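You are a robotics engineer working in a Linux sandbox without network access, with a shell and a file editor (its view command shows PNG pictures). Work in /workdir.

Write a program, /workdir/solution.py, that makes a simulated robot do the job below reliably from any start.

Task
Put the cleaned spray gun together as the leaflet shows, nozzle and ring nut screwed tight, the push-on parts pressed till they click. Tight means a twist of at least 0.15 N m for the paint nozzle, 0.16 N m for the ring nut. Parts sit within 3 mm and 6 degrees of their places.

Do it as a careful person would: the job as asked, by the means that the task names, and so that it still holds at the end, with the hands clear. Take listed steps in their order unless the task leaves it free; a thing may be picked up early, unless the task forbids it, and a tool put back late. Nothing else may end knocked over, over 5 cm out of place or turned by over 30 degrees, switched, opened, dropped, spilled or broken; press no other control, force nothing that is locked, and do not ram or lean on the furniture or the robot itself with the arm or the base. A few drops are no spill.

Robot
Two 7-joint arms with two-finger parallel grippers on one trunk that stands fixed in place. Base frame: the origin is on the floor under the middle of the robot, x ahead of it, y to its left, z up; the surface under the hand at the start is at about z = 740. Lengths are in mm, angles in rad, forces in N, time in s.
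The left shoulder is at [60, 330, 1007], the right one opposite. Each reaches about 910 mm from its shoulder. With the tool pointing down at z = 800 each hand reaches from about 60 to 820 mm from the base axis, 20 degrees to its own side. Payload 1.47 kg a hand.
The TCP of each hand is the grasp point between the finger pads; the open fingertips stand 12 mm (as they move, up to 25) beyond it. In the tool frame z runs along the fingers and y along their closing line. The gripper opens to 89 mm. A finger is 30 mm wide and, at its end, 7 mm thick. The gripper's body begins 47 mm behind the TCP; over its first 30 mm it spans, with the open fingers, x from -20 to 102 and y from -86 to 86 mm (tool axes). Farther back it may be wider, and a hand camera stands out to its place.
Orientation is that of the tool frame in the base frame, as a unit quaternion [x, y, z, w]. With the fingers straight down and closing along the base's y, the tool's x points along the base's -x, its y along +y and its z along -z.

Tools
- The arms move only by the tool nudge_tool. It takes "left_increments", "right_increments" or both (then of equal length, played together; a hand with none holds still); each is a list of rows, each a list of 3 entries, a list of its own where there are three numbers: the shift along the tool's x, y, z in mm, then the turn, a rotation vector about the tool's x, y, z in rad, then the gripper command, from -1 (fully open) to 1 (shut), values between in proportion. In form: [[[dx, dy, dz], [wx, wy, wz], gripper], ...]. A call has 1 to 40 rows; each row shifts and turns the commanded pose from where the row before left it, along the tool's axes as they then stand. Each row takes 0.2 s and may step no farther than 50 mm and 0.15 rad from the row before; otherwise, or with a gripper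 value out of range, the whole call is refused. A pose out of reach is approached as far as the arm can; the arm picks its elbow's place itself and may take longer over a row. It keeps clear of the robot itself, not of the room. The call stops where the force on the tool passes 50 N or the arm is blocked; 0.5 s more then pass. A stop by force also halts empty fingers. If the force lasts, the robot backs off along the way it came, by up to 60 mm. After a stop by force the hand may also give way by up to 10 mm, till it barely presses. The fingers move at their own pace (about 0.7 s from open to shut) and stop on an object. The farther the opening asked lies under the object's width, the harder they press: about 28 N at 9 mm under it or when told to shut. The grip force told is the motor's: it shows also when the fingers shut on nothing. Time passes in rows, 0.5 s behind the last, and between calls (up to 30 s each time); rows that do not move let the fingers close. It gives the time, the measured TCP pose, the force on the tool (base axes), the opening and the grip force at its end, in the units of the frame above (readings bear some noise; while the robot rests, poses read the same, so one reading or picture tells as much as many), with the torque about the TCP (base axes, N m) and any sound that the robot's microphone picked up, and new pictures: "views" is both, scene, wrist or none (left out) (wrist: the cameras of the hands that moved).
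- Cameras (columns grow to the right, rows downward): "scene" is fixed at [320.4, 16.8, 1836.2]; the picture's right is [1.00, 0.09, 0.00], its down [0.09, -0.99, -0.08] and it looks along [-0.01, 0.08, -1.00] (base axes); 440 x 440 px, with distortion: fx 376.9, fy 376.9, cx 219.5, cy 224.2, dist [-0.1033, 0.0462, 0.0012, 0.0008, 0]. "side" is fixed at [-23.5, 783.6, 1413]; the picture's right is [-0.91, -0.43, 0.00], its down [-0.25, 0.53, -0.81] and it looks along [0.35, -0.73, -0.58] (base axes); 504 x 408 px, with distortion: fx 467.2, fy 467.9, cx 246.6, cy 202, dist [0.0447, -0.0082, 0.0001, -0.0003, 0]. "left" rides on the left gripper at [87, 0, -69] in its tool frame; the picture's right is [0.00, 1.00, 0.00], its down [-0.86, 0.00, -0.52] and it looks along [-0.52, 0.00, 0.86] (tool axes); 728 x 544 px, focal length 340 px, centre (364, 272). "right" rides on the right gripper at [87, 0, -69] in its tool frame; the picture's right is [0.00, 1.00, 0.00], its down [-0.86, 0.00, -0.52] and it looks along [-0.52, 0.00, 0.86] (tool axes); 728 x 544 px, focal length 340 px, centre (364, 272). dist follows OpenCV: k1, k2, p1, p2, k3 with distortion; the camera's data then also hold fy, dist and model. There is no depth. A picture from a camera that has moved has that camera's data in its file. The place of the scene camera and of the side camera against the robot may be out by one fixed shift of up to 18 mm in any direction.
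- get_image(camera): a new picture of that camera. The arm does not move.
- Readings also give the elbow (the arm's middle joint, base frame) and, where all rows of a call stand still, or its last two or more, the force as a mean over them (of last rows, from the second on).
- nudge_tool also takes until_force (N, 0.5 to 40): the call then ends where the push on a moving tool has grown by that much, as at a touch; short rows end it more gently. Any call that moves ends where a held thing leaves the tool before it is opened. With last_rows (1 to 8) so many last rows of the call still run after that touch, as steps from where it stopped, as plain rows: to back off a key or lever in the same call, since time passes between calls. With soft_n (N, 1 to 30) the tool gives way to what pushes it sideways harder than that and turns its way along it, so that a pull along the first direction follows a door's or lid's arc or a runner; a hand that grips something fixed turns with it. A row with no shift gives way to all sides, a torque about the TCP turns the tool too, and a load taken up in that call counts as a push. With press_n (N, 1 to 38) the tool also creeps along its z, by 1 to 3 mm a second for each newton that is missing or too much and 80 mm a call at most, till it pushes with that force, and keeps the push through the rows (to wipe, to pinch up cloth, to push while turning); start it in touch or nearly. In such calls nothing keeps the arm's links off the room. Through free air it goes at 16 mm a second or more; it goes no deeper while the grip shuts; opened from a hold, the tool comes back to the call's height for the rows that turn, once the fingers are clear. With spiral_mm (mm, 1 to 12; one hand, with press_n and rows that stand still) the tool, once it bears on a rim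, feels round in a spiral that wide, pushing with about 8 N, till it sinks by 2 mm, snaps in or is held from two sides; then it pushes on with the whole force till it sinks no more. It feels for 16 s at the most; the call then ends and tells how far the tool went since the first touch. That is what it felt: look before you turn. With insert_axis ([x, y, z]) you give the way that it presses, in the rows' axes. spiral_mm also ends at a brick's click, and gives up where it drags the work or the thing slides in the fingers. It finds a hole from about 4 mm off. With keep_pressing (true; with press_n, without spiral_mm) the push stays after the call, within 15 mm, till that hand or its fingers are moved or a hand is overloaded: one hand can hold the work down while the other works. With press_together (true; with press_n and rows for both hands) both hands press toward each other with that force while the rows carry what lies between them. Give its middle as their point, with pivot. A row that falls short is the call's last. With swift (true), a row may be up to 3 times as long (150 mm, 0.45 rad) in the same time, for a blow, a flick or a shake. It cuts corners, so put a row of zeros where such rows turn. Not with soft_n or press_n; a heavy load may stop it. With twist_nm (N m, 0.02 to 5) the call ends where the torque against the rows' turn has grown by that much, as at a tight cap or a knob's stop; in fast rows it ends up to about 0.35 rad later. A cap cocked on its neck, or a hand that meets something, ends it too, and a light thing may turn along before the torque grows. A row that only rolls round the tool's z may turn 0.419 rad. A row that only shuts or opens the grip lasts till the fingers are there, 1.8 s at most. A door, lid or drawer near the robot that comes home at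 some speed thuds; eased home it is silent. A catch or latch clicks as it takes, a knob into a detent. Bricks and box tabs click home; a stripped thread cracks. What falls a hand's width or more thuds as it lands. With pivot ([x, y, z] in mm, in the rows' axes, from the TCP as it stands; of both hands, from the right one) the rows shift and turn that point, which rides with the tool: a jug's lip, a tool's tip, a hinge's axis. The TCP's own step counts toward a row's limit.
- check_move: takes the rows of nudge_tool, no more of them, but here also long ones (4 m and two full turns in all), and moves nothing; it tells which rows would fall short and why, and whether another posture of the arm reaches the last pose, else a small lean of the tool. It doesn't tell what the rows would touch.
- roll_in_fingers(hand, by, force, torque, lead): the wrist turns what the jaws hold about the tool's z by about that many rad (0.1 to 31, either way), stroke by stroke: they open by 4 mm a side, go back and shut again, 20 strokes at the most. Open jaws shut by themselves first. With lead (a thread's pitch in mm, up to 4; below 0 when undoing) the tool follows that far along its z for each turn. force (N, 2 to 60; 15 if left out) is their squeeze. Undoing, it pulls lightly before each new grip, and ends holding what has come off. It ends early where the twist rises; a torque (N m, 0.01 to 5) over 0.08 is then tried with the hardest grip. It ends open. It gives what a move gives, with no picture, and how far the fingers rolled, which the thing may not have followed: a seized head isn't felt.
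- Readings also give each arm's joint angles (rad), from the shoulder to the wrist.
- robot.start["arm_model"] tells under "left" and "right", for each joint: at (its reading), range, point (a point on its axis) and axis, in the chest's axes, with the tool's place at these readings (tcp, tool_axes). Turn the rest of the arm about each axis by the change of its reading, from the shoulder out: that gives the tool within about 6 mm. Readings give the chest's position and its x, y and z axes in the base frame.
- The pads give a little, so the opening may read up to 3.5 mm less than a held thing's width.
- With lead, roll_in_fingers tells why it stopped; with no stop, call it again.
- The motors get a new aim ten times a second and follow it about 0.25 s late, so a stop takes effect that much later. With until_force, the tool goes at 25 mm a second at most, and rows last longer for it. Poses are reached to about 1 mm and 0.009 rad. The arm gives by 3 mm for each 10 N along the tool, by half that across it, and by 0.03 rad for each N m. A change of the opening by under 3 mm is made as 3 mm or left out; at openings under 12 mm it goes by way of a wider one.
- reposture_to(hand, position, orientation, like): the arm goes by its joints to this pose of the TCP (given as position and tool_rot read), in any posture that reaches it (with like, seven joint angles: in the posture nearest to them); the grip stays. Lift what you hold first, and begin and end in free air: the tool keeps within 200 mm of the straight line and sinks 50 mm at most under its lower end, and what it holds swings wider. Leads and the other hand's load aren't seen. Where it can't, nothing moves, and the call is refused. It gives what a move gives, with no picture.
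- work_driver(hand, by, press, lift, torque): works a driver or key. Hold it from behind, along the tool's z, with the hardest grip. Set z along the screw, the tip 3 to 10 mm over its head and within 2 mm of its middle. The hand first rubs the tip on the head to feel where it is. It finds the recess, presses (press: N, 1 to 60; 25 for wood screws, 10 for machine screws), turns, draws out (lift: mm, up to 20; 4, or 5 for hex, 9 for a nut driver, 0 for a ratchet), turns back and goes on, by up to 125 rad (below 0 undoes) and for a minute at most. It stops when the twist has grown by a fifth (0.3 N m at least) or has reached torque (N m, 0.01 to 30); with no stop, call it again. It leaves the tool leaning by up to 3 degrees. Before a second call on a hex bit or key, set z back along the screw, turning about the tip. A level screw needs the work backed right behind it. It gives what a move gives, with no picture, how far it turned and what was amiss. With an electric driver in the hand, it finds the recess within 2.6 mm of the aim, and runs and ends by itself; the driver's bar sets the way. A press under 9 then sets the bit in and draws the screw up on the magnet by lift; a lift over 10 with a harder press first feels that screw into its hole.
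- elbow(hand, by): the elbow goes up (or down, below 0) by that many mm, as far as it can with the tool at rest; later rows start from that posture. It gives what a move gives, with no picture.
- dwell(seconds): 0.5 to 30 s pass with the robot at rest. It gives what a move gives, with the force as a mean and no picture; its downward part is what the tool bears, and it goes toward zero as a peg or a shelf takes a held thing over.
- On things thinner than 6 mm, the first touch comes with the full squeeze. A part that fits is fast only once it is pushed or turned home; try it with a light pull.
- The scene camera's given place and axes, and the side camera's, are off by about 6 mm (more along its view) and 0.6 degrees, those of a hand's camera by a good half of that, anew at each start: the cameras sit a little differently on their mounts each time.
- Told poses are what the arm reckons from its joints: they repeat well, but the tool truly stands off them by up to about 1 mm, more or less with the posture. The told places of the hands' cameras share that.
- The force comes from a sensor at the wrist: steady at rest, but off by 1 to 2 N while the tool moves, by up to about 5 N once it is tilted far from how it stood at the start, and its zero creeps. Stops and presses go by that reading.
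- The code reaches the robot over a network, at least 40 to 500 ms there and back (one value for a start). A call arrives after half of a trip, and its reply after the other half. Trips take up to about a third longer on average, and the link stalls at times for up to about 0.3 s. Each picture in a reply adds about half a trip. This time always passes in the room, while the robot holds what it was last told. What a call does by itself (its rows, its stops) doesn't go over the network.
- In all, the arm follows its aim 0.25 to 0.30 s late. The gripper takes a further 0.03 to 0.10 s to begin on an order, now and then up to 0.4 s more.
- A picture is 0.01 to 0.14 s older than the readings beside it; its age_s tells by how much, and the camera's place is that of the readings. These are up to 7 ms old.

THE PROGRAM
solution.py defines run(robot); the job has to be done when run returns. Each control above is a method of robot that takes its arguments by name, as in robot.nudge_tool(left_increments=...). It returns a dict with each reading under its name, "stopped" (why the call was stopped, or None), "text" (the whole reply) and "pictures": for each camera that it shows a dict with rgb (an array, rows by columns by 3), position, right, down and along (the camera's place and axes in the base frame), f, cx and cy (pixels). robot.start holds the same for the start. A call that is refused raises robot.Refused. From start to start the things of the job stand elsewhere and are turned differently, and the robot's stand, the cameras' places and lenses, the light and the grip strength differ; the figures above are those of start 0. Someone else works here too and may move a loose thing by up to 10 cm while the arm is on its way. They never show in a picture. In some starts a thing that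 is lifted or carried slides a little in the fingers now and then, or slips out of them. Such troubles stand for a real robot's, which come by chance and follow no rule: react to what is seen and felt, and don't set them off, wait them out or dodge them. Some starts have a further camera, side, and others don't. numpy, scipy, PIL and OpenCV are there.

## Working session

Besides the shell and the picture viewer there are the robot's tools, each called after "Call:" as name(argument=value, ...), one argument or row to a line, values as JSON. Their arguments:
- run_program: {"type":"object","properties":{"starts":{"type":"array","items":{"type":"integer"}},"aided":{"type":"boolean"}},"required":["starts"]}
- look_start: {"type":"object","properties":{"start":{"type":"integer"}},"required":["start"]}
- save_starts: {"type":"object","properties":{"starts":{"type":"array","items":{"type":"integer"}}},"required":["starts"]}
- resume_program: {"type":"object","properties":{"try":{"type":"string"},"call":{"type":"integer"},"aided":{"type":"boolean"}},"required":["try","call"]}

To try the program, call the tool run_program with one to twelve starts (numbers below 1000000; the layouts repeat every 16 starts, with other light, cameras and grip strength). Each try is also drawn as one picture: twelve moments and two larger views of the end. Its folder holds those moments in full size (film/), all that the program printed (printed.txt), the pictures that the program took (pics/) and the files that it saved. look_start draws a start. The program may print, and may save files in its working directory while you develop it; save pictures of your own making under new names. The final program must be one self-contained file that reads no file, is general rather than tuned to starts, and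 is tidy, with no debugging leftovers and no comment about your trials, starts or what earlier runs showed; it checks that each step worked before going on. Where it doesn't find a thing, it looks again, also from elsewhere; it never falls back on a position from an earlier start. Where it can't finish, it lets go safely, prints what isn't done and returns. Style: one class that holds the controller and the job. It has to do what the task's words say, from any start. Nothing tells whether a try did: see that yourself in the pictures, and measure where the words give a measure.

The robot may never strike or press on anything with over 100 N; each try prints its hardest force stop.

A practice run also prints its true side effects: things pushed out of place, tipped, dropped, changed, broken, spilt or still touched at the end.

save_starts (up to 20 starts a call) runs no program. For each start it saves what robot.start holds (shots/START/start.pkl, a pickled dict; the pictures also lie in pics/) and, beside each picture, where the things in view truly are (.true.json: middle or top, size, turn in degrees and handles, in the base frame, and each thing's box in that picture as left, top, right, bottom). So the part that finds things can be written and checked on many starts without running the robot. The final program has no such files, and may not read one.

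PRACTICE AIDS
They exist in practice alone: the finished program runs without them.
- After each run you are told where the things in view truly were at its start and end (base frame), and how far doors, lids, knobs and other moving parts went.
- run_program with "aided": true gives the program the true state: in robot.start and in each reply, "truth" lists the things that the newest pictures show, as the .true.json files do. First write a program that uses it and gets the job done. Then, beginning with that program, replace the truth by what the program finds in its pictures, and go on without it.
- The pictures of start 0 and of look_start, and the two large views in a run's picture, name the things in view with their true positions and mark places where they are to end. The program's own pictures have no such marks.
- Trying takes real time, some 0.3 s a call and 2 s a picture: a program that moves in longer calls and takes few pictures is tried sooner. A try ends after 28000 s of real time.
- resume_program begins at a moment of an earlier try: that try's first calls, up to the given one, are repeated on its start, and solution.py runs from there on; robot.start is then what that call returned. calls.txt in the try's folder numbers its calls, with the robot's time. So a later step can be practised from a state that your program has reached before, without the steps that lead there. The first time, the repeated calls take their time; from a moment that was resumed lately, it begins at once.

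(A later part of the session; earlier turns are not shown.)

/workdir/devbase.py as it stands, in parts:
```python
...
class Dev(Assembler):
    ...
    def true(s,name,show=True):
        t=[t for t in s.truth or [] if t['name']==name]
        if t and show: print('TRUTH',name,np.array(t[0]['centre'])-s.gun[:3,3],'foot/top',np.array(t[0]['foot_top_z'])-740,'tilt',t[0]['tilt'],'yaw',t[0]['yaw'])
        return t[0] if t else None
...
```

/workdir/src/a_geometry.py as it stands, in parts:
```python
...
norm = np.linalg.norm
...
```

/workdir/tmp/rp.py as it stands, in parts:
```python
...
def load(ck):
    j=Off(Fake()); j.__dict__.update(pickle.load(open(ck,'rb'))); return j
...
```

```bash
cd /workdir && sed -n 1660,2250p solution.py | head -c 29500
```

```text
            self.loose[name] = max(found, key=lambda item: item[1] + overlap(name, item[0], views, cover) / 2)[0]
            tool, pose = onto(pose, self.loose[name]) @ tool, self.loose[name]
            if norm(pose[:3, 3] - planned[:3, 3]) > 5 or angle_between(pose[:3, 2], planned[:3, 2]) > 0.15:
                raise Setback("it doesn't lie as planned")
        return tool

    def pick(self, name):
        """Take a loose part, if need be in a hold that only serves to lay it down another way."""
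        stuck = self.lies_free(name) and self.times_missed(name, self.loose[name]) == 2
        plan = None if stuck else self.plan_pick(name)
        if plan:
            self.take(name, *plan)
        else:
            self.make_way(name)

    def make_way(self, name):
        """Set aside what hems a part in, or drag the one or the other into the open."""
        neighbours = self.neighbours(name)
        for other in neighbours:
            plan = self.plan_pick(other, aside=True)
            if plan:
                return self.take(other, *plan)
        for part in [name] * self.lies_free(name) + neighbours:
            plan = self.plan_drag(part)
            if plan:
                return self.drag_out(part, *plan)
        self.miss(name, self.loose[name])
        raise Setback("there is no way to take it")

    def take(self, name, hand, tool, held, direct):
        """Grip a loose part as planned, and lift it."""
        part, pose, free = PARTS[name], self.loose[name], self.lies_free(name)
        self.loose[name] = tool @ held
        by_ends = abs(held[1, 2]) > 0.7
        width = (length_of(name) if by_ends else part.width) + 10
        lift = self.lift(name, tool, self.loose[name], packed(self.obstacles(name) + self.floor()))[1]
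        if self.over_its_seat(name, self.loose[name]):
            self.take_over(hand)
            self.grip(hand, width)
            self.go(hand, self.route(hand, backed(tool, HOVER)) + [backed(tool, 20)])
        else:
            tool = self.approach(hand, name, tool, width)
        if name == GASKET and free and by_ends:    # it sags on its rim
            tool = backed(tool, -1.2 * (1 + self.times_missed(name, pose)))
        if not self.move(hand, [tool], 4, until_force=3):
            if norm((self.tool(hand) - tool)[:3, 3]) > 2.5:
                self.miss(name, self.loose[name])
                raise Setback("the fingers met something")
            self.move(hand, [shifted(self.aim[hand], 0.5 * UP)])
        if name == GASKET and not by_ends:    # lying flat, it holds only if its whole wall is gripped
            self.touch_down(hand, 0.4)
        self.close_on(hand, name, held)
        self.tries = 3 * direct
        gripped = self.aim[hand]
        if not self.move(hand, [shifted(gripped, by) for by in lift], 3 if name == SEAL else 12, until_force=20):
            self.check_grip()
            if self.reading["stopped"]:
                self.move(hand, [gripped], 3, until_force=3)
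                self.let_go(hand)
                self.miss(name, pose)
            raise Setback("it can't be lifted")
        self.held_in(self.look(hand))

    def touch_down(self, hand, spare):
        """Lower the fingertips till they meet the bench, and lift them again by a little."""
        self.move(hand, [shifted(self.aim[hand], -7 * UP)], 0.6, until_force=2)
        self.look(hand)
        self.move(hand, [shifted(self.aim[hand], spare * UP)])

    def drag_out(self, name, hand, tool, by):
        """Draw a part that can't be gripped where it lies into the open, with the fingertips on top of it."""
        tool = shifted(tool, (self.approach(hand, name, tool, 0) - tool)[:3, 3])
        pose = self.loose[name]
        self.miss(name, pose)
        depth = np.ptp(apply(pose, skin(name))[:, 2])
        if not self.move(hand, [shifted(tool, 4 * UP), shifted(tool, -depth * UP)], 1.5, until_force=2):
            self.shift(hand, -2 * UP)
            self.move(hand, [shifted(self.aim[hand], by)], 3, until_force=15)
            self.strayed[name] = shifted(pose, by)
        self.move(hand, [backed(self.aim[hand], 6), backed(self.aim[hand], RETREAT)], 5)

    def close_on(self, hand, name, held):
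        """Grip a part and see how it sits, while the floor still vouches for its height."""
        part, by_ends = PARTS[name], abs(held[1, 2]) > 0.7
        across = length_of(name) if by_ends else part.width
        for _ in range(2):
            if self.grip(hand, part.width - (4.5 if name == SEAL else 3)) < across + 6:
                break
            self.grip(hand, across + 10)    # the fingers have caught what the part lies in
            self.move(hand, [shifted(self.aim[hand], 1.5 * UP)])
        if name != SEAL:
            self.grip(hand, 0)
        view = self.look(hand)
        expected = inv(view["tool"]) @ self.loose[name]
        grip, axis = np.mean(part.zone) * UP, expected[:3, 2]
        middle = apply(expected, grip) * (1, 0, 1) + apply(held, grip) * (0, 1, 0)
        squared = axis * ((0, 1, 0) if by_ends else (1, name == SEAL, 1))
        expected = frame(middle, swing(axis, squared)) @ frame(turn=turn_of(expected)) @ frame(-grip)
        cover = self.cover(name)
        pose = fit(part.shape, view["tool"] @ expected, [view], (1, 0.5, 0.05, 0.005, 0.005, 0.02), cover,
                   axes=view["tool"][:3, :3])
        pose = inv(view["tool"]) @ pose
        self.hold = Hold(name, pose, *self.in_fingers(name, pose, view, cover))
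        del self.loose[name]
        self.check_grip()

    def check_grip(self):
        """Give the held part up if it has left the fingers."""
        if self.width(self.hand) < 2.5 or self.reading[self.hand + "_grasp_force"] < 2:
            hold, self.hold = self.hold, None
            self.miss(hold.name, self.tool(self.hand) @ hold.pose)
            raise Setback("it isn't in the fingers")

    def in_fingers(self, name, guess, view, cover=()):
        """A held part's pose in the tool frame as one view gives it, and the view's support for that."""
        shape, axes = PARTS[name].shape, view["tool"][:3, :3]
        leeway = 2, 0.5, 2, 0.1 if name == SEAL else 0.01, 0.15, 0.1 if name == CAP else 0.02
        starts = view["tool"] @ guess, slide(shape, view["tool"] @ guess, view, 10, axes[:, 0], cover)[0]
        fits = [fit(shape, start, [view], leeway, cover, (5, 4, 3, 2, 1.5, 1.5), axes, starts[0]) for start in starts]
        return max(((inv(view["tool"]) @ pose, support(shape, pose, [view], cover)[0]) for pose in fits),
                   key=lambda item: item[1])

    def held_in(self, view):
        """Where the held part is; follows it if the view shows that it has slid in the fingers."""
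        self.check_grip()
        hold = self.hold
        name, part, cover = hold.name, PARTS[hold.name], self.cover(hold.name)
        stayed = support(part.shape, view["tool"] @ hold.seen, [view], cover)[0]
        seen, score = self.in_fingers(name, hold.seen, view, cover)

        def between_jaws(pose):
            return abs(middle_of(name, pose)[1] - middle_of(name, hold.seen)[1]) < 2

        if score < min(0.3, 0.7 * hold.score) and name != GASKET:
            grip = apply(hold.seen, np.mean(part.zone) * UP)
            guesses = [frame(grip + (x, 0, z), (0, turn, 0)) @ frame(-grip) @ hold.seen
                       for x in (-8, 0, 8) for z in (-8, 0, 8) for turn in radians(np.arange(-30, 31, 15))]
            slid = [slide(part.shape, view["tool"] @ guess, view, 14, view["tool"][:3, 0], cover) for guess in guesses]
            slid = [inv(view["tool"]) @ pose for pose, _ in sorted(slid, key=lambda item: -item[1])]
            fits = [self.in_fingers(name, pose, view, cover) for pose in islice(filter(between_jaws, slid), 4)]
            best = max(fits, key=lambda item: item[1], default=(seen, score))
            seen, score = best if best[1] > max(score + 0.12, 0.38) else (seen, score)
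        if score > max(stayed + 0.06, hold.score / 2) and between_jaws(seen):
            self.hold = Hold(name, seen @ inv(hold.seen) @ hold.pose, seen, hold.score)
        return view["tool"] @ self.hold.pose

    def let_go(self, hand):
        """Open the fingers and draw back."""
        name, pose = self.hold.name, self.tool(hand) @ self.hold.pose
        self.grip(hand, max(PARTS[name].width, self.width(hand)) + (7 if name == GASKET else 9))
        self.hold, self.strayed[name] = None, pose
        self.move(hand, [backed(self.aim[hand], RETREAT)], 15)

    def lay_down(self, hand):
        """Set the held part down on a free spot."""
        name = self.hold.name
        spot = self.free_spot(hand, name)
        ways = (tool for _, tool in islice(self.layings(hand, name, self.hold.pose, spot), 12)
                if self.reachable(hand, self.route(hand, tool)))
        as_it_is = frame(turn=turn_of(self.aim[hand]))
        lowest = min(apply(as_it_is @ self.hold.pose, skin(name))[:, 2].min(), -30)
        tool = next(ways, shifted(as_it_is, spot - lowest * UP))
        self.travel(hand, shifted(tool, 25 * UP))
        pose = self.held_in(self.look(hand))
        gap = min(apply(pose, skin(name))[:, 2].min() - spot[2], 60)
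        self.move(hand, [shifted(self.aim[hand], -(gap + 15) * UP)], 1.5, until_force=3)
        self.let_go(hand)
        self.laid_down = True

    # ------------------------------------------------------------ putting on

    def seat_in(self, view, name, load):
        """The seat of a part as a view shows the gun; the stem's is wherever the spring has come to stand."""
        shape, cover = list(GUN), placed(GUN_REST, self.gun) + load
        for other, pose in self.fitted.items():
            if other == TUBE:
                shape += placed(PARTS[other].shape, PARTS[other].seat)
            else:
                cover += placed(PARTS[other].shape, pose)
        gun = fit(shape, self.gun, [view], (1, 1, 0.2, 0.002, 0.002, 0.002), cover, (4, 3, 2, 1.5))
        seat = gun @ PARTS[name].seat
        if name == "valve stem":
            top = apply(self.fitted[SPRING], length_of(SPRING) * UP)
            seat = shifted(seat, (top - self.gun[:3, 3]) * (1, 1, 0))
        return seat

    def bring(self, hand):
        """Carry the held part to its seat's axis."""
        name, part = self.hold.name, PARTS[self.hold.name]
        axis = (self.gun @ part.seat)[:3, 2]
        for _, tool in islice(self.seatings(hand, name, self.hold.pose), 12):
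            goal = shifted(tool, (part.lead + 16 - part.short) * axis)
            if self.reachable(hand, self.route(hand, goal) + [tool, backed(tool, RETREAT + 15)]):
                return self.travel(hand, goal)
        self.lay_down(hand)
        raise Setback("it can't be put on as it is held")

    def line_up(self, hand):
        """Set the held part square to its seat and just clear of the gun; gives the seat."""
        name, part, planned = self.hold.name, PARTS[self.hold.name], self.hold.pose
        for _ in range(5):
            view = self.look(hand)
            pose = self.held_in(view)
            if angle_between(planned[:3, 2], self.hold.pose[:3, 2]) > 0.2 and name != SEAL:
                raise Setback("it has turned in the fingers")
            seat = self.seat_in(view, name, placed(part.shape, pose))
            goal = seat @ frame((0, 0, part.lead + 4))
            if name == GASKET:    # it is hung on a little high, so that the finger clears the flange
                goal = shifted(goal, max(PINCH[2, 3] + 0.5 - self.hold.pose[2, 3], 0.5) * -view["tool"][:3, 2])
            correction = onto(pose, goal)
            if name == CAP:
                yaw = wrap(turn_of(inv(goal) @ correction @ pose)[2], np.pi)
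                correction = goal @ frame(turn=-yaw * UP) @ inv(goal) @ correction
            self.go(hand, [correction @ self.aim[hand]])
            if norm(goal[:3, 3] - pose[:3, 3]) < 1.0:
                break
        return seat

    def height(self, hand, seat):
        """How far the held part is over its seat."""
        return (inv(seat) @ self.tool(hand) @ self.hold.pose)[2, 3]

    def insert(self, hand, seat):
        """Lead the held part in till it bears, feeling for the way where it lands on a rim; tells whether it is in."""
        name, part, axis = self.hold.name, PARTS[self.hold.name], seat[:3, 2]
        goal = shifted(self.aim[hand], (part.short - 2 - self.height(hand, seat)) * axis)
        self.move(hand, [goal], 1.0, until_force=3 if name == SEAL else 7)
        self.held_in(self.look(hand))
        if self.height(hand, seat) > part.guided:
            self.call("nudge_tool", **{hand + "_increments": self.rows(hand, [np.eye(4)] * 3)}, press_n=10,
                      spiral_mm=4, insert_axis=(-axis @ self.aim[hand][:3, :3]).tolist())
            pose = self.held_in(self.look(hand))
            if name == TUBE:
                self.move(hand, [onto(pose, frame(pose[:3, 3], turn_of(seat))) @ self.aim[hand]], 2)
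        x, y, height = (inv(seat) @ self.tool(hand) @ self.hold.pose)[:3, 3]
        return height <= part.guided and np.hypot(x, y) < 5.5

    def push(self, hand, way, force):
        """Push along a direction, step by step, till a click or the force is reached, and ease off."""
        start, at, unloaded = self.aim[hand], self.tool(hand)[:3, 3], self.force(hand)
        gone = 0.0
        for _ in range(25):
            pushing = (unloaded - self.force(hand)) @ way
            if self.clicked or pushing > force or gone > 9 or not self.shift(hand, 1.3 * way):
                break
            gone = (self.tool(hand)[:3, 3] - at) @ way
        self.move(hand, [shifted(start, (gone - 0.5) * way)], 5)

    def put_on(self, hand):
        """Put the held part on the gun and see that it sits there, or lay it down if this hold won't do."""
        name = self.hold.name
        if not self.tries:
            return self.lay_down(hand)
        self.tries -= 1
        if name != SEAL:
            self.bring(hand)
        seat = self.line_up(hand)
        went_on = self.insert(hand, seat)
        if went_on and name in (TUBE, STRAINER):
            self.push(hand, -seat[:3, 2], 26)
            went_on = self.clicked or self.tries < 2
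        if not went_on and not self.clicked:
            back = PARTS[name].lead + 12 - self.height(hand, seat)
            self.move(hand, [shifted(self.aim[hand], back * seat[:3, 2])], 5)
            raise Setback("it doesn't go on")
        self.let_go(hand)
        self.check_seat(hand, name, leeway_of(name))

    def on_seat(self, name, views):
        """The pose on or askew over its seat in which the views show a part best, their support, and the seat."""
        part, cover, coloured = PARTS[name], self.cover(name), TINTS[name] is not GREY and name not in DARK_BAND
        seat = self.seat_in(views[0], name, placed(part.shape, self.gun @ part.seat))
        play = 1.5 if name in SLACK else 0.4
        starts = [seat @ frame(height * UP) for height in np.arange(0, max(part.guided, leeway_of(name)) + 6, 3.0)]
        starts += [horns_found(seat, views)] if name == CAP else []
        poses = [fit(part.shape, start, views, (play, play, 3, 0.04, 0.04, 0.1), cover, axes=seat[:3, :3])
                 for start in starts]
        for pose in askew(name, seat, views) if coloured and len(views) > 1 else []:
            for _ in range(2):
                pose = fit(part.shape, pose, views, (1.5, 1.5, 2, 0.1, 0.1, 0.1), cover)
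            poses.append(pose)
        due = {SPRING: 0.45, STRAINER: 0.1}.get(name, 0.6)
        scores = [support(part.shape, pose, views, cover)[0] - 0.003 * (inv(seat) @ pose)[2, 3]
                  - 0.8 * max(due - colour_share(name, pose, views, cover), 0) for pose in poses]
        return poses[np.argmax(scores)], max(scores), seat

    def check_seat(self, hand, name, leeway):
        """See that a part is on its seat, or no more than the leeway over it; in doubt, look from two more sides."""
        views = [self.look(hand)]
        while True:
            pose, score, seat = self.on_seat(name, views)
            miss = inv(seat) @ pose
            sits = is_seated(name, miss, leeway)
            if len(views) > 1 or sits and score > 0.42 and name != SEAL:
                break
            views += self.views_round(hand, middle_of(name, seat))
        self.fitted.pop(name, None)
        self.strayed.pop(name, None)
        if score > 0.3 and sits:
            self.fitted[name] = pose
            return
        (self.loose if score > 0.36 else self.strayed)[name] = pose
        raise Setback("it doesn't sit in its place")

    def views_round(self, hand, point):
        """Two slanting views of a point on the gun, from either side."""
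        views = []
        for azimuth in self.bearing(hand, pointing_down(point, 0)) + radians([-65, 65]):
            tool = pointing_down(point, azimuth) @ frame((0, 0, -70))
            self.travel(hand, raised(tool, self.gun[2, 3] + 215))
            self.grip(hand, OPEN)
            views.append(self.look(hand))
        return views

    # ------------------------------------------------------------ the seal
    # A grip squashes it flat unless something stands in its hole, and then it keeps its shape.

    def pick_seal(self):
        """Take the seal on from where it is: from its peg to the bench, from there to the stem, then to its seat."""
        pose = self.loose[SEAL]
        if self.over_its_seat(SEAL, pose):
            return self.pick(SEAL)
        middle, axis = middle_of(SEAL, pose), pose[:3, 2] * np.copysign(1, pose[2, 2])
        floor = middle - distances(packed(self.floor()), middle[None], 30)[0] * UP
        if axis[2] > 0.98 and middle[2] - floor[2] > 1 and self.lies_free(SEAL):
            cost, hand, tool = self.from_above(HANDS, SEAL, floor, 41)
            if cost < 50:
                return self.thread_seal(hand, tool)
        slope = axis if axis[2] < 0.98 else self.gun[:3, 0]
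        for turns in ((0, 180), range(0, 360, 15)):
            azimuths = np.arctan2(slope[1], slope[0]) + radians(turns)
            cost, hand, tool = self.from_above(HANDS, SEAL, middle - 3.5 * UP, 39, azimuths)
            if cost < 50:
                return self.free_seal(hand, tool)
        self.make_way(SEAL)

    def free_seal(self, hand, tool):
        """Move the seal to a level place near by, in a grip too light to squash it."""
        middle = middle_of(SEAL, self.loose[SEAL])
        self.approach(hand, SEAL, tool, 39)
        tool = shifted(tool, middle_of(SEAL, self.loose[SEAL]) - middle)
        solids, floor = packed(self.obstacles(SEAL) + placed(HOLDERS + SCREWS, self.gun)), packed(self.floor())
        options = []
        for step in np.vstack([42 * circle(18), 65 * circle(18)]):
            around = (middle + step) * (1, 1, 0) + 22 * circle(18) + (self.gun[2, 3] + 40) * UP
            heights = 40 - distances(floor, around, 45)
            goal = shifted(tool, step + (self.gun[2, 3] + heights.max() + 5 - middle[2]) * UP)
            room = clearance(solids, [goal, shifted(tool, step / 2 + 12 * UP)], 41)
            options.append((min(crowding(room), 50) + 5 * np.ptp(heights) + norm(step) / 15, len(options), goal))
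        goal = min(options)[2]
        self.move(hand, [tool], 4, until_force=3)
        asked = 31.0
        for _ in range(8):
            self.grip(hand, asked)
            force = self.reading[hand + "_grasp_force"]
            if 0.25 < force < 1.5:
                break
            asked += 0.25 if force > 1 else -0.3
            self.grip(hand, 37)
        lifted = shifted(self.aim[hand], 6 * UP)
        if self.move(hand, [lifted], 2):
            self.move(hand, [raised(goal, lifted[2, 3]), goal], 12)
        self.strayed[SEAL] = shifted(self.loose.pop(SEAL), self.tool(hand)[:3, 3] - tool[:3, 3])
        self.grip(hand, 39)
        self.move(hand, [backed(self.aim[hand], RETREAT)], 15)

    def thread_seal(self, hand, tool):
        """Take the seal off the bench in a firm grip, and let it go round the tip of the stem."""
        middle = middle_of(SEAL, self.loose[SEAL])
        self.approach(hand, SEAL, tool, 41)
        tool = shifted(tool, middle_of(SEAL, self.loose[SEAL]) - middle)
        self.move(hand, [shifted(tool, 4 * UP)], 4, until_force=3)
        self.touch_down(hand, fingertip(SQUASHED) - fingertip(41) + 0.2)
        self.grip(hand, SQUASHED - 2.5)
        held = frame((0, 0, fingertip(SQUASHED)), (np.pi, 0, 0))
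        self.hold, self.tries = Hold(SEAL, held, held, 0.0), 0
        del self.loose[SEAL]
        self.move(hand, [shifted(self.aim[hand], 10 * UP)], 2)
        self.check_grip()
        tip = apply(self.fitted["valve stem"], length_of("valve stem") * UP)
        tool = self.from_above([hand], SEAL, tip - 2.5 * UP, SQUASHED)[2]
        self.travel(hand, shifted(tool, 15 * UP))
        self.check_grip()
        self.move(hand, [tool], 3)
        self.let_go(hand)

    # ------------------------------------------------------------ making fast

    def over_seat(self, hand, name, height, width):
        """A tool pose whose fingers end at a height on the part's axis; beside a level axis they hang down."""
        seat = self.gun @ PARTS[name].seat
        point, axis = apply(seat, height * UP), seat[:3, 2]
        if axis[2] < 0.5:
            return pointing_down(point + 15 * axis + (fingertip(width) - 7) * UP, np.arctan2(axis[1], axis[0]))
        return self.from_above([hand], name, point, width)[2]

    def press(self, hand, name, force):
        """Press a part home with the fingers."""
        axis, width = (self.gun @ PARTS[name].seat)[:3, 2], PUSH_ON[name]
        tool = self.over_seat(hand, name, length_of(name) + leeway_of(name) + 3, width)
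        self.grip(hand, width)
        self.travel(hand, tool)
        self.look(hand)
        self.move(hand, [tool, shifted(tool, -(leeway_of(name) + 5) * axis)], 1.0, until_force=2.5)
        self.push(hand, -axis, force)
        self.move(hand, [shifted(self.aim[hand], 6 * axis)], 5)
        self.move(hand, [backed(self.aim[hand], RETREAT)], 15)
        self.grip(hand, max(width, PARTS[name].width + 9))

    def screw(self, hand, name):
        """Turn a threaded part down till it is tight."""
        part, pitch = PARTS[name], PITCH[name]
        height = (inv(self.gun @ part.seat) @ self.fitted[name])[2, 3]
        tool = self.over_seat(hand, name, height + max(part.ledge[0], 1.5), part.width + 14)
        tool = shifted(tool, (fingertip(part.width) - fingertip(part.width + 14)) * UP)
        self.grip(hand, part.width + 14)
        self.travel(hand, backed(tool, RETREAT))
        seat = self.seat_in(self.look(hand), name, [])
        self.go(hand, [shifted(tool, seat[:3, 3] - (self.gun @ part.seat)[:3, 3])])
        tight = False
        for _ in range(3):
            reply = self.call("roll_in_fingers", hand=hand, by=14, force=15, torque=TIGHT, lead=pitch)
            tight = "rose to the torque" in str(reply["stopped"])
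            if reply["stopped"]:
                break
        self.look(hand)
        self.opening[hand] = part.width + 14
        self.move(hand, [backed(self.aim[hand], RETREAT)], 15)
        if not tight:
            raise Setback("it doesn't get tight")

    def take_gasket_off(self, hand):
        """Draw the gasket to the spigot's end by its rim and take it by its faces, to go on the other way round."""
        seat, width = self.gun @ PARTS[GASKET].seat, 2 * radius_of(GASKET)
        axis, tool = seat[:3, 2], self.over_seat(hand, GASKET, 1.3, width)
        self.grip(hand, width + 10)
        self.travel(hand, backed(tool, RETREAT))
        for _ in range(4):
            short = 9.3 - (inv(seat) @ self.on_seat(GASKET, [self.look(hand)])[0])[2, 3]
            if short < 1.2:
                break
            self.move(hand, [tool], 4, until_force=3)
            self.grip(hand, width - 3)
            self.move(hand, [shifted(self.aim[hand], short * axis)], 1.5, until_force=20)
            self.grip(hand, width + 10)
            self.move(hand, [backed(self.aim[hand], RETREAT), backed(tool, RETREAT)], 15)
        self.move(hand, [backed(self.aim[hand], 10)])
        tool = pointing_down(apply(seat, 14.2 * UP) + (PINCH[2, 3] - 0.9) * UP, np.arctan2(axis[0], -axis[1]))
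        self.loose[GASKET] = tool @ PINCH
        self.grip(hand, 12)
        self.go(hand, [backed(tool, 25)])
        shift = self.seat_in(self.look(hand), GASKET, [])[:3, 3] - seat[:3, 3]
        self.go(hand, [shifted(backed(tool, 12), shift)])
        self.move(hand, [shifted(tool, shift)], 1.5, until_force=3)
        self.close_on(hand, GASKET, PINCH)
        self.tries = 3
        self.go(hand, [shifted(self.aim[hand], 12 * axis)])

    def make_fast(self, hand, name):
        """Click or screw a part home, as its kind asks; one that won't click is taken off again."""
        if name == SEAL:
            self.press(hand, name, 6)
        elif name in PUSH_ON:
            for _ in range(2):
                if not self.clicked:
                    self.press(hand, name, 32)
            if not self.clicked:
                self.check_seat(hand, name, leeway_of(name))
                self.loose[name] = self.fitted.pop(name)
                if name == GASKET:
                    self.take_gasket_off(hand)
                raise Setback("it doesn't click")
        elif name in PITCH:
            self.screw(hand, name)
        else:
            return
        self.check_seat(hand, name, 3.0 if name == SEAL else 2.0)

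    # ------------------------------------------------------------ the job

    def set_up(self):
        """Find the gun, learn how both cameras sit, and look the bench over."""
        self.take_over("left")
        self.grip("left", OPEN)
        for position in ((420, 100), (420, -50), (420, 300), (520, 100)):
            self.reposture("left", (*position, 1060), LOOKING)
            view = self.look("left")
            self.gun, score = self.find_gun(view)
            if score > 0.3:
                break
        else:
            raise Setback("the gun isn't in sight")
        for hand in HANDS:
            self.take_over(hand)
            self.go(hand, [pointing_down(self.gun[:3, 3] + 320 * UP, 0)])
            gun = self.calibrate(hand)
            if hand == "left":
                self.gun = gun
                self.find_leaflet(dict(view, pose=view["told"] @ self.correction[hand]))
            else:
                self.offset[hand] = self.gun[:3, 3] - gun[:3, 3]
        self.strayed = dict.fromkeys(PARTS)
        self.search()

    def find(self, name):
        """Make sure of a part's whereabouts; one that was last seen over its seat may have dropped onto it."""
        last = self.strayed.get(name)
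        if last is not None and self.over_its_seat(name, last):
            self.travel(self.hand, backed(self.over_seat(self.hand, name, length_of(name), OPEN), RETREAT + 10))
            self.grip(self.hand, OPEN)
            with suppress(Setback):
                self.check_seat(self.hand, name, leeway_of(name))
        self.search()
        if name in self.strayed:
            pose = self.search_gun(name)
            if pose is None:
                self.vain_searches += 1
                raise Setback("it isn't to be found")
            self.loose[name] = pose
            del self.strayed[name]

    def regroup(self):
        """After a setback: see whether the hand still has its part, and lift it clear."""
        hand, hold = self.hand, self.hold
        view = self.look(hand)
        try:
            if hold and hold.name == SEAL:
                self.check_grip()
            elif hold:
                self.held_in(view)
        except Setback:
            self.grip(hand, max(self.width(hand), PARTS[hold.name].width) + 9)
        if not self.hold and self.aim[hand][2, 3] < HIGH:
            self.move(hand, [backed(self.aim[hand], 30)], 15)

    def mount(self, name):
        """Get one part onto the gun and fast, each time taking the step that its state asks for."""
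        self.doubted, self.misses, self.failed, self.vain_searches = [], [], [], 0
        self.laid_down = self.clicked = False
        setback = "it takes too many steps"
        for _ in range(STEPS):
            try:
                if name in self.fitted:
                    return self.make_fast(self.hand, name)
                if self.hold:
                    self.put_on(self.hand)
                elif name in self.strayed or set(self.strayed) - self.sought:
                    self.find(name)
                elif name == SEAL:
                    self.pick_seal()
                else:
                    self.pick(name)
            except (Setback, ValueError) as error:
                setback = error
                self.regroup()
                if self.vain_searches == 3:
                    break
        raise Setback(f"{name}: {setback}")

    def stand_clear(self):
        """Set down what is still held and take both hands away."""
        if self.hold:
            try:
                self.lay_down(self.hand)
            except Setback:
                self.regroup()
        if self.hold:
            tool = self.aim[self.hand]
            self.move(self.hand, [shifted(tool, (TABLE_HEIGHT - tool[2, 3]) * UP)], 3, until_force=3)
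            self.let_go(self.hand)
        for hand in (self.hand, HANDS[self.hand == "left"]):
            self.park(hand)

    def assemble(self):
        """Do the whole job, or as much of it as can be done, and say h
```

```bash
cd /workdir && ls runs/087_start141; awk '{print $0}' runs/087_start141/calls.txt | cut -c1-150 | awk '{k=$3; if (k==p) {n++} else { if (n>0) print "   ... x" n; print; n=0; p=k}}' | sed -n 1,140p
```

```text
calls.txt
film
film.png
pics
printed.txt
solution.py
1 0.9 s nudge_tool
```

```bash
cd /workdir && sed -n 1355,1415p solution.py; tail -30 solution.py
```

```text
            knocked = {other for name in lost if name in self.loose for other in self.neighbours(name)} - set(lost)
            if knocked:
                self.strayed.update({name: self.loose.pop(name) for name in PARTS if name in knocked})
                self.identify(views)
        self.sought = set(self.strayed)

    def search_gun(self, name):
        """Look for a part that has fallen on the gun and come to rest there."""
        views = [self.overlook(self.hand, point)
                 for point in apply(self.gun, [(80, -20, 0), (-50, -110, 0), (-50, 90, 0)])]
        views += self.views_round(self.hand, apply(self.gun, (0, 0, 100)))
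        found = [(0.56, None)]
        for spot in self.perches(name, views):
            guesses = [shifted(attitude, spot - down * UP) for attitude in attitudes(name) for down in (0, 7, 14)]
            score, pose = self.recognise(name, guesses, views)
            found.append((score - 0.08 * self.times_missed(name, pose), pose))
        return max(found, key=lambda item: item[0])[1]

    # ------------------------------------------------------------ planning

    def floor(self):
        return placed(TABLE + MATS + HOLDERS + GUN_REST[:1], self.gun)

    def obstacles(self, *without):
        shape = placed(hull(GUN[:4]) + GUN_REST[1:] + NEIGHBOURS, self.gun) + self.leaflet
        for name, pose in {**self.loose, **self.fitted}.items():
            if name not in without:
                shape += placed(hull(PARTS[name].shape), pose)
        return shape

    def awkwardness(self, hand, tool):
        """A cost for a leaning tool, a wrist near its stop or the shoulder, a reach across, and a pose that failed."""
        lean = lean_of(tool)
        twist = np.degrees(abs(wrap(lean_and_azimuth(tool)[1] - self.bearing(hand, tool))))
        folded = 280 - norm(self.wrist(hand, tool))
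        failed = sum(other == hand and norm(old[:3, 3] - tool[:3, 3]) < 70 and norm(turn_of(inv(old) @ tool)) < 0.35
                     for other, old in self.failed)
        return (lean / 12 + (lean / 35) ** 2 + twist / 300 + (max(twist - 110, 0) / 25) ** 2 + 3 * failed
                + max(overreach(hand, tool[:3, 3]) + 50, 0) / 150 + (max(folded, 0) / 35) ** 2)

    def seatings(self, hand, name, held):
        """Yield (cost, tool pose) for letting go of a held part on the gun, cheapest first."""
        part = PARTS[name]
        seat = self.gun @ part.seat @ frame((0, 0, part.short))
        poses = [seat, seat @ frame(turn=np.pi * UP)] if name == CAP else spun(seat)
        tools = [pose @ inv(held) for pose in poses]
        solids = packed(self.obstacles(name) + self.floor())

        def cost(tool):
            way = [shifted(tool, back * seat[:3, 2]) for back in (16 if name == GASKET else 5, part.lead + 15)]
            return crowding(clearance(solids, way + [backed(tool, RETREAT)], part.width + 8)), tool

        return cheapest([(self.awkwardness(hand, tool), tool) for tool in tools if lean_of(tool) < 100], cost)

    def free_spot(self, hand, name):
        """A level place on the bench with room all round, not too far across for a hand nor too near the trunk."""
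        spots = apply(self.gun, [(x, y, 0) for x in range(-160, 121, 20) for y in range(-320, 401, 20)])
        around = (spots[:, None] + (length_of(name) / 2 + 25) * circle(12) + 40 * UP).reshape(-1, 3)
        heights = 40 - distances(packed(self.floor()), around, 45).reshape(len(spots), -1)
        room = distances(packed(self.obstacles(name) + placed(HOLDERS, self.gun)), spots + 20 * UP, 90)
        way = (0.03 * norm(spots - self.gun[:3, 3], axis=1) + 0.3 * np.maximum(overreach(hand, spots) - 120, 0)

    def stand_clear(self):
        """Set down what is still held and take both hands away."""
        if self.hold:
            try:
                self.lay_down(self.hand)
            except Setback:
                self.regroup()
        if self.hold:
            tool = self.aim[self.hand]
            self.move(self.hand, [shifted(tool, (TABLE_HEIGHT - tool[2, 3]) * UP)], 3, until_force=3)
            self.let_go(self.hand)
        for hand in (self.hand, HANDS[self.hand == "left"]):
            self.park(hand)

    def assemble(self):
        """Do the whole job, or as much of it as can be done, and say how far it got."""
        try:
            self.set_up()
            for name in PARTS:
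                self.mount(name)
                self.done.append(name)
            print("The spray gun is put together.")
        except Setback as error:
            print(f"Stopped ({error}). Not done: {', '.join(name for name in PARTS if name not in self.done)}.")
        self.stand_clear()


def run(robot):
    Assembler(robot).assemble()
```

```bash
cd /workdir && head -5 runs/087_start141/calls.txt | cut -c1-200; awk '{k=$4; if (k==p) {n++} else { if (n>0) printf(" x%d\n", n+1); else printf("\n"); printf("%s %s %s", $1, $2, k); n=0; p=k}}' runs/087_start141/calls.txt | sed -n 40,200p | paste - - - - | column -t | cut -c1-200; cat runs/087_start141/printed.txt | head -60 | cut -c1-250
```

```text
1 0.9 s nudge_tool
2 4.5 s reposture_to
3 5.5 s nudge_tool
4 9.9 s reposture_to
5 10.1 s get_image
The spray gun is put together.bash: column: command not found
```

```bash
cd /workdir && awk '{k=$4; if (k==p) {n++} else { if (n>0) printf("x%d | ", n+1); else printf(" | "); printf("%s@%d %s", $1, $2, substr(k,1,5)); n=0; p=k}}' runs/087_start141/calls.txt | head -c 5000; echo; ls runs/087_start141/pics | head -80 | tr '\n' ' '
```

```text
 | 1@0 nudge | 2@4 repos | 3@5 nudge | 4@9 repos | 5@10 get_i | 6@15 nudgex2 | 8@17 get_i | 9@19 nudge | 10@20 get_i | 11@23 nudge | 12@23 get_i | 13@26 nudge | 14@27 get_i | 15@30 nudge | 16@30 get_i | 17@33 nudge | 18@33 get_i | 19@40 nudge | 20@40 get_i | 21@44 nudge | 22@44 get_i | 23@46 nudge | 24@46 get_i | 25@50 nudge | 26@53 repos | 27@56 nudgex2 | 29@58 get_i | 30@61 nudge | 31@61 get_i | 32@65 nudge | 33@66 get_i | 34@69 nudge | 35@69 get_i | 36@73 nudge | 37@73 get_i | 38@75 nudge | 39@75 get_i | 40@83 nudge | 41@83 get_i | 42@86 nudge | 43@86 get_i | 44@89 nudge | 45@89 get_i | 46@94 nudge | 47@94 get_i | 48@97 nudge | 49@98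 get_i | 50@101 nudge | 51@101 get_i | 52@104 nudge | 53@104 get_i | 54@108 nudge | 55@108 get_i | 56@111 nudge | 57@111 get_i | 58@113 nudge | 59@115 repos | 60@118 nudge | 61@118 get_i | 62@121 nudge | 63@121 get_i | 64@124 nudge | 65@125 get_i | 66@128 nudge | 67@128 get_i | 68@160 nudge | 69@160 get_i | 70@163 nudge | 71@163 get_i | 72@166 nudge | 73@167 get_i | 74@171 nudge | 75@171 get_i | 76@174 nudge | 77@174 get_i | 78@177 nudge | 79@177 get_i | 80@181 nudge | 81@181 get_i | 82@184 nudge | 83@184 get_i | 84@187 nudge | 85@187 get_i | 86@190 nudge | 87@192 repos | 88@197 nudge | 89@197 get_i | 90@200 nudge | 91@200 get_i | 92@203 nudge | 93@203 get_i | 94@207 nudge | 95@207 get_i | 96@210 nudge | 97@210 get_i | 98@213 nudge | 99@214 get_i | 100@233 nudge | 101@236 repos | 102@236 check | 103@240 nudge | 104@240 get_i | 105@242 nudgex2 | 107@245 get_i | 108@248 nudge | 109@248 get_ix2 | 111@250 nudgex3 | 114@255 get_i | 115@258 nudge | 116@258 get_i | 117@261 nudge | 118@262 get_i | 119@265 nudge | 120@265 get_i | 121@268 nudge | 122@268 get_i | 123@271 nudge | 124@272 get_i | 125@275 nudge | 126@275 get_i | 127@278 nudge | 128@279 get_i | 129@280 nudge | 130@283 repos | 131@286 nudge | 132@286 get_i | 133@289 nudge | 134@290 get_i | 135@321 nudge | 136@323 repos | 137@323 checkx87 | 224@353 nudge | 225@353 get_i | 226@355 nudgex4 | 230@362 repos | 231@363 get_i | 232@363 checkx87 | 319@393 nudgex2 | 321@394 get_i | 322@396 nudgex4 | 326@404 repos | 327@405 get_i | 328@405 checkx87 | 415@434 nudgex2 | 417@437 get_i | 418@438 nudgex4 | 422@446 repos | 423@447 get_i | 424@447 checkx87 | 511@476 nudgex2 | 513@478 get_i | 514@480 nudgex4 | 518@488 repos | 519@489 get_i | 520@489 checkx87 | 607@519 nudgex2 | 609@520 get_i | 610@522 nudgex4 | 614@531 repos | 615@531 get_i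 | 616@531 checkx87 | 703@561 nudgex2 | 705@563 get_i | 706@564 nudgex4 | 710@574 repos | 711@574 get_i | 712@575 checkx25 | 737@585 nudgex2 | 739@587 get_i | 740@588 nudgex2 | 742@591 get_i | 743@594 nudge | 744@594 get_i | 745@597 nudgex3 | 748@601 get_i | 749@605 nudge | 750@605 get_i | 751@606 check | 752@610 nudge | 753@611 get_i | 754@612 nudge | 755@612 get_i | 756@614 nudgex2 | 758@618 get_i | 759@620 nudgex2 | 761@621 get_i | 762@622 check | 763@624 nudgex2 | 765@627 get_i | 766@630 nudgex13 | 779@644 get_i | 780@645 check | 781@648 nudgex2 | 783@650 get_i | 784@652 nudgex2 | 786@655 get_i | 787@657 nudge | 788@658 get_i | 789@661 nudgex3 | 792@664 get_i | 793@668 nudge | 794@668 get_i | 795@669 check | 796@671 nudge | 797@671 get_i | 798@673 nudge | 799@673 get_i | 800@675 nudgex2 | 802@683 get_i | 803@684 nudgex2 | 805@686 get_i | 806@687 check | 807@691 nudgex2 | 809@693 get_i | 810@694 nudgex2 | 812@699 get_i | 813@702 nudge | 814@703 get_i | 815@706 nudgex3 | 818@709 get_i | 819@713 nudge | 820@713 get_i | 821@714 check | 822@719 nudge | 823@719 get_i | 824@720 nudge | 825@721 get_i | 826@722 nudgex2 | 828@728 get_i | 829@730 nudgex2 | 831@732 get_i | 832@732 check | 833@734 nudgex2 | 835@736 get_i | 836@740 nudgex15 | 851@756 get_i | 852@757 check | 853@760 nudgex2 | 855@762 get_i | 856@764 nudgex2 | 858@767 get_i | 859@770 nudge | 860@770 get_i | 861@773 nudgex3 | 864@776 get_i | 865@779 nudge | 866@780 get_i | 867@780 check | 868@783 nudge | 869@783 get_i | 870@784 nudge | 871@785 get_i | 872@786 nudge | 873@786 get_i | 874@788 nudgex2 | 876@795 get_i | 877@796 nudgex2 | 879@798 get_i | 880@800 check | 881@803 nudgex2 | 883@805 get_i | 884@807 nudgex2 | 886@809 get_i | 887@812 nudge | 888@812 get_i | 889@816 nudgex3 | 892@820 get_i | 893@823 nudge | 894@824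 get_i | 895@824 check | 896@827 nudge | 897@827 get_i | 898@829 nudge | 899@829 get_i | 900@830 nudgex2 | 902@838 get_i | 903@839 nudgex2 | 905@841 get_i | 906@842 check | 907@845 nudgex2 | 909@847 get_i | 910@849 nudgex2 | 912@851 get_i | 913@854 nudge | 914@854 get_i | 915@857 nudgex8 | 923@869 get_i | 924@871 nudge | 925@872 get_i | 926@874 nudge | 927@875 get_i | 928@875 check | 929@878 nudge | 930@878 get_i | 931@880 nudgex2 | 933@882 get_i | 934@885 nudge | 935@885 get_i | 936@888 nudgex2 | 938@891 get_i | 939@893 nudgex3 | 942@897 check | 943@901 nudgex4 | 947@906 check | 948@907 nudgex2 | 950@909 get_i | 951@913 nudgex2 | 953@914 get_i | 954@919 nudgex2 | 956@920 get_i | 957@928 check | 958@929 nudgex4 | 962@936 get_i | 963@938 nu
000_left.json 000_left.png 000_right.json 000_right.png 000_scene.json 000_scene.png 000_side.json 000_side.png 006_left.json 006_left.png 010_left.json 010_left.png 012_left.json 012_left.png 015_left.json 015_left.png 017_left.json 017_left.png 020_left.json 020_left.png 022_left.json 022_left.png 025_left.json 025_left.png 027_left.json 027_left.png 030_left.json 030_left.png 036_right.json 036_right.png 039_right.json 039_right.png 041_right.json 041_right.png 044_right.json 044_right.png 046_right.json 046_right.png 049_right.json 049_right.png 052_right.json 052_right.png 054_right.json 054_right.png 057_right.json 057_right.png 060_right.json 060_right.png 062_right.json 062_right.png 065_right.json 065_right.png 067_right.json 067_right.png 070_right.json 070_right.png 072_right.json 072_right.png 077_left.json 077_left.png 079_left.json 079_left.png 082_left.json 082_left.png 084_left.json 084_left.png 088_left.json 088_left.png 090_left.json 090_left.png 092_left.json 092_left.png 095_left.json 095_left.png 097_left.json 097_left.png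 099_left.json 099_left.png 1000_left.json 1000_left.png 
```

```bash
cd /workdir && python3 - <<'E'
import pickle, numpy as np, glob, json
np.set_printoptions(precision=1, suppress=True)
f=sorted(glob.glob('shots/*/start.pkl'))[0]
s=pickle.load(open(f,'rb'))
for h in ('left','right'):
    m=s['arm_model'][h]
    P=np.array(m['point']); A=np.array(m['axis'])
    print(h); print(P); print(np.round(A,2)); print(m['range'], m['at'], m['tcp'])
    print('d', [np.linalg.norm(P[i+1]-P[i]).round(1) for i in range(6)], np.linalg.norm(P[5]-P[0]), np.linalg.norm(P[5]-P[1]))
fs=sorted(glob.glob('runs/087_start141/pics/*_left.json'), key=lambda x:int(x.split('/')[-1].split('_')[0]))
for f in fs[26:62]:
    j=json.load(open(f)); print(f.split('/')[-1], np.array(j['position']), np.round(j['along'],2))
E
```

```text
left
[[ 60.  330.    0. ]
 [ 60.  330.    0. ]
 [ 22.9 207.1 263.4]
 [ 71.1 222.7 277.4]
 [396.  345.8 328.1]
 [396.  345.8 328.1]
 [464.8 378.2 231.1]]
[[ 0.   0.  -1. ]
 [-1.   0.3  0. ]
 [ 0.1  0.4 -0.9]
 [-0.4  0.9  0.3]
 [-0.9 -0.4  0.1]
 [-0.4  0.9  0. ]
 [ 0.  -0.   1. ]]
[[-3.05433, 3.05433], [-2.02458, 2.05949], [-3.05433, 3.05433], [-0.05236, 3.15905], [-3.05433, 3.05433], [-1.65806, 3.10669], [-3.05433, 3.05433]] [-1.27793, -0.45344, 0.91403, 1.92824, 0.35483, 1.50692, 2.70194] [464.8, 378.2, 81.3]
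d [np.float64(0.0), np.float64(293.0), np.float64(52.6), np.float64(351.1), np.float64(0.0), np.float64(123.3)] 469.88855061599446 469.88855061599446
right
[[  60.  -330.     0. ]
 [  60.  -330.     0. ]
 [ 110.9 -327.1  288.5]
 [ 155.1 -299.9  280.5]
 [ 457.1 -121.9  301. ]
 [ 457.1 -121.9  301. ]
 [ 521.8  -82.   204. ]]
[[ 0.   0.   1. ]
 [-0.1  1.   0. ]
 [ 0.2  0.   1. ]
 [-0.5  0.9  0.1]
 [ 0.8  0.5 -0.2]
 [-0.5  0.8  0. ]
 [-0.   0.  -1. ]]
[[-3.05433, 3.05433], [-2.02458, 2.05949], [-3.05433, 3.05433], [-0.05236, 3.15905], [-3.05433, 3.05433], [-1.65806, 3.10669], [-3.05433, 3.05433]] [0.05794, 0.17471, 0.4859, 1.5797, -0.08116, 1.40726, -2.59146] [521.8, -81.8, 54.2]
d [np.float64(0.0), np.float64(293.0), np.float64(52.5), np.float64(351.2), np.float64(0.0), np.float64(123.2)] 539.9953888692014 539.9953888692014
134_left.json [836.3 212.8 885.1] [-0.3  0.1 -1. ]
135_left.json [836.3 212.8 885.1] [-0.3  0.1 -1. ]
139_left.json [ 645.3  408.4 1060.9] [-0.  0. -1.]
141_left.json [ 415.7  408.5 1060.3] [-0. -0. -1.]
144_left.json [ 646.3  259.4 1060.7] [-0. -0. -1.]
146_left.json [ 416.1  259.9 1060.6] [-0. -0. -1.]
148_left.json [ 645.9  108.5 1059.5] [-0. -0. -1.]
150_left.json [ 416.1  108.2 1060.5] [ 0.  0. -1.]
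152_left.json [ 646.5  -69.7 1060.3] [-0. -0. -1.]
155_left.json [ 417.2  -71.8 1061.2] [-0. -0. -1.]
254_left.json [ 717.1  306.9 1060.4] [-0. -0. -1.]
261_left.json [ 467.5  419.7 1159.9] [-0.5  0.  -0.9]
352_left.json [ 717.   304.7 1059.4] [-0. -0. -1.]
359_left.json [ 467.6  419.2 1160.6] [-0.5  0.  -0.9]
450_left.json [ 716.9  305.3 1058.2] [-0. -0. -1.]
457_left.json [ 468.1  418.7 1160.3] [-0.5  0.  -0.9]
548_left.json [ 716.2  305.8 1060. ] [-0. -0. -1.]
554_left.json [ 468.1  419.  1159.9] [-0.5  0.  -0.9]
646_left.json [ 716.4  306.5 1059.2] [-0.  0. -1.]
652_left.json [ 468.1  418.8 1160.3] [-0.5  0.  -0.9]
743_left.json [ 717.6  305.  1059.7] [-0. -0. -1.]
750_left.json [ 467.7  419.6 1160.3] [-0.5 -0.  -0.9]
778_left.json [ 716.2  305.  1058.7] [-0.  0. -1.]
781_left.json [863.6 292.5 917.6] [-0.3  0.1 -1. ]
783_left.json [870.8 288.8 884.2] [-0.3  0.1 -1. ]
787_left.json [877.1 287.6 861.2] [-0.3  0.1 -1. ]
790_left.json [863.  291.3 926.5] [-0.3  0.1 -1. ]
793_left.json [541.9   9.  958. ] [-0.3  0.  -1. ]
795_left.json [541.4   9.9 946. ] [-0.3 -0.  -1. ]
798_left.json [541.5   7.8 932.2] [-0.3  0.  -1. ]
801_left.json [529.2   7.9 975.7] [-0.3  0.  -1. ]
805_left.json [531.9 -51.9 930.8] [-0.4  0.4 -0.9]
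820_left.json [532.2 -53.2 971.5] [-0.4  0.4 -0.8]
824_left.json [ 358.8   60.3 1061.1] [-0.3 -0.  -1. ]
827_left.json [433.3  17.8 923.4] [-0.5  0.2 -0.9]
829_left.json [433.4  17.8 888.7] [-0.5  0.3 -0.9]
```

```bash
cd /workdir && ls shots | tr '\n' ' '; ls shots/3 shots/3/pics 2>/dev/null | head -30; python3 - <<'E'
import glob, json, numpy as np
for d in sorted(glob.glob('shots/*'), key=lambda x:int(x.split('/')[-1])):
    th={}
    for f in glob.glob(d+'/**/*.true.json', recursive=True):
        j=json.load(open(f))
        items = j if isinstance(j,list) else j.get('things', j)
        for t in (items if isinstance(items,list) else items.values()):
            th[t.get('name')]=t
    if d.endswith('/3'): print(list(th.values())[0])
    out=[]
    for n,t in th.items():
        p=t.get('middle') or t.get('top')
        if p is None: continue
        r=min(np.hypot(p[0]-60,p[1]-330), np.hypot(p[0]-60,p[1]+330))
        out.append((round(r),n,round(p[0]),round(p[1])))
    out=[o for o in sorted(out,reverse=True) if o[1] in ("fan knob","air filter","filter cover","valve spring","valve stem","nozzle seal","paint nozzle","air baffle","air cap","ring nut","cup gasket","suction tube","tube strainer")]
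    print(d, out[:4])
E
```

```text
0 1 10 11 12 13 14 15 2 3 4 5 6 7 8 9 shots/3:
pics
start.pkl

shots/3/pics:
000_left.json
000_left.png
000_left.true.json
000_right.json
000_right.png
000_right.true.json
000_scene.json
000_scene.png
000_scene.true.json
000_side.json
000_side.png
000_side.true.json
shots/0 []
shots/1 []
shots/2 []
{'name': 'valve spring', 'centre': [473.0, 211.0, 764.0], 'size': [13.0, 13.0, 36.0], 'yaw': 81.0, 'tilt': 0, 'foot_top_z': [746.0, 782.0], 'box': [351, 208, 363, 230]}
shots/3 []
shots/4 []
shots/5 []
shots/6 []
shots/7 []
shots/8 []
shots/9 []
shots/10 []
shots/11 []
shots/12 []
shots/13 []
shots/14 []
shots/15 []
```

```bash
cd /workdir && cat build.py | head -120; ls tmp | head -100 | tr '\n' ' '; cat chk; cat s
```

```text
import glob,sys
src=''.join(open(f).read() for f in sorted(glob.glob('/workdir/src/[a-y]_*.py')))
if len(sys.argv)>1: src+='\n\n'+open('/workdir/devbase.py').read()+open(sys.argv[1]).read()
else: src=''.join(l for l in src.splitlines(True) if not l.strip().startswith("print('"))+open('/workdir/src/z_run.py').read()
open('/workdir/solution.py','w').write(src); compile(src,'s','exec'); print(src.count('\n'),'lines')
R0.pkl R1.pkl a.pk a.png a.txt b.pk b.png b.txt bundle.py coil.txt colours.pkl common.py counter crop.py d1.py d2.py d3.py d4.py d5.py d6.py dlib.py drop.py dtruth.py e1.py e10.py e11.py e12.py e13.py e14.py e15.py e16.py e17.py e18.py e19.py e2.py e20.py e21.py e22.py e23.py e24.py e25.py e26.py e27.py e28.py e29.py e3.py e30.py e31.py e32.py e33.py e34.py e35.py e36.py e37.py e38.py e39.py e4.py e40.py e5.py e6.py e7.py e8.py e9.py ed.py edge.py exp.py final_075.py final_087.py full.py full_r.py g1.py g10.py g2.py g3.py g4.py g5.py g6.py g7.py g8.py g9.py grid.py gunfit.py gunfit2.py gunfit3.py gunp.pkl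 gunp3.pkl handview.py layouts.pkl mont.py o.png o2.png o88_air baffle.txt o88_air filter.txt o88_cup gasket.txt o88_suction tube.txt o88_tube strainer.txt o88_valve spring.txt o88_valve stem.txt off.py offline.py #!/usr/bin/env python3
# chk RUN : clicks, torque stops and setbacks for each start of a run
import sys,glob,re
for d in sorted(glob.glob(f'/workdir/runs/{sys.argv[1]}_start*'),key=lambda d:int(d.split('start')[1])):
    t=open(d+'/log.txt').read()
    print(d.split('/')[-1],'snaps',t.count('heard: snap')+t.count('heard: click'),'tight',t.count('rose to the torque'),'thuds',t.count('thud'),'setbacks',t.count('SETBACK'),'slid',t.count('SLID'),re.findall(r'END.*',t))
#!/bin/bash
# s RUN START part [n]: short story of a part
awk -v p="$3" '/^=====/{on=($0 ~ p)} on' runs/$1_start$2/log.txt | awk '/^look/{n=substr($3,4,index($3,"_")-4)} /candidate|perch/{split($0,a," "); if (a[4]>0.45 && $0!=last) print n, $0; last=$0; next} /watch/{if ($NF<0.26) print n,$0; next} /SETBACK|plan|pressing|TRUTH|drag |short|CMP loc|FLIP|inserted|pushed/{print n, $0}' | sed -e 's/  */ /g' -e 's/candidate [a-z]* [a-z]*/c/' -e "s/ [a-z]* $3//" -e 's/ held .*//' | cut -c1-100 | head -${4:-30}
```

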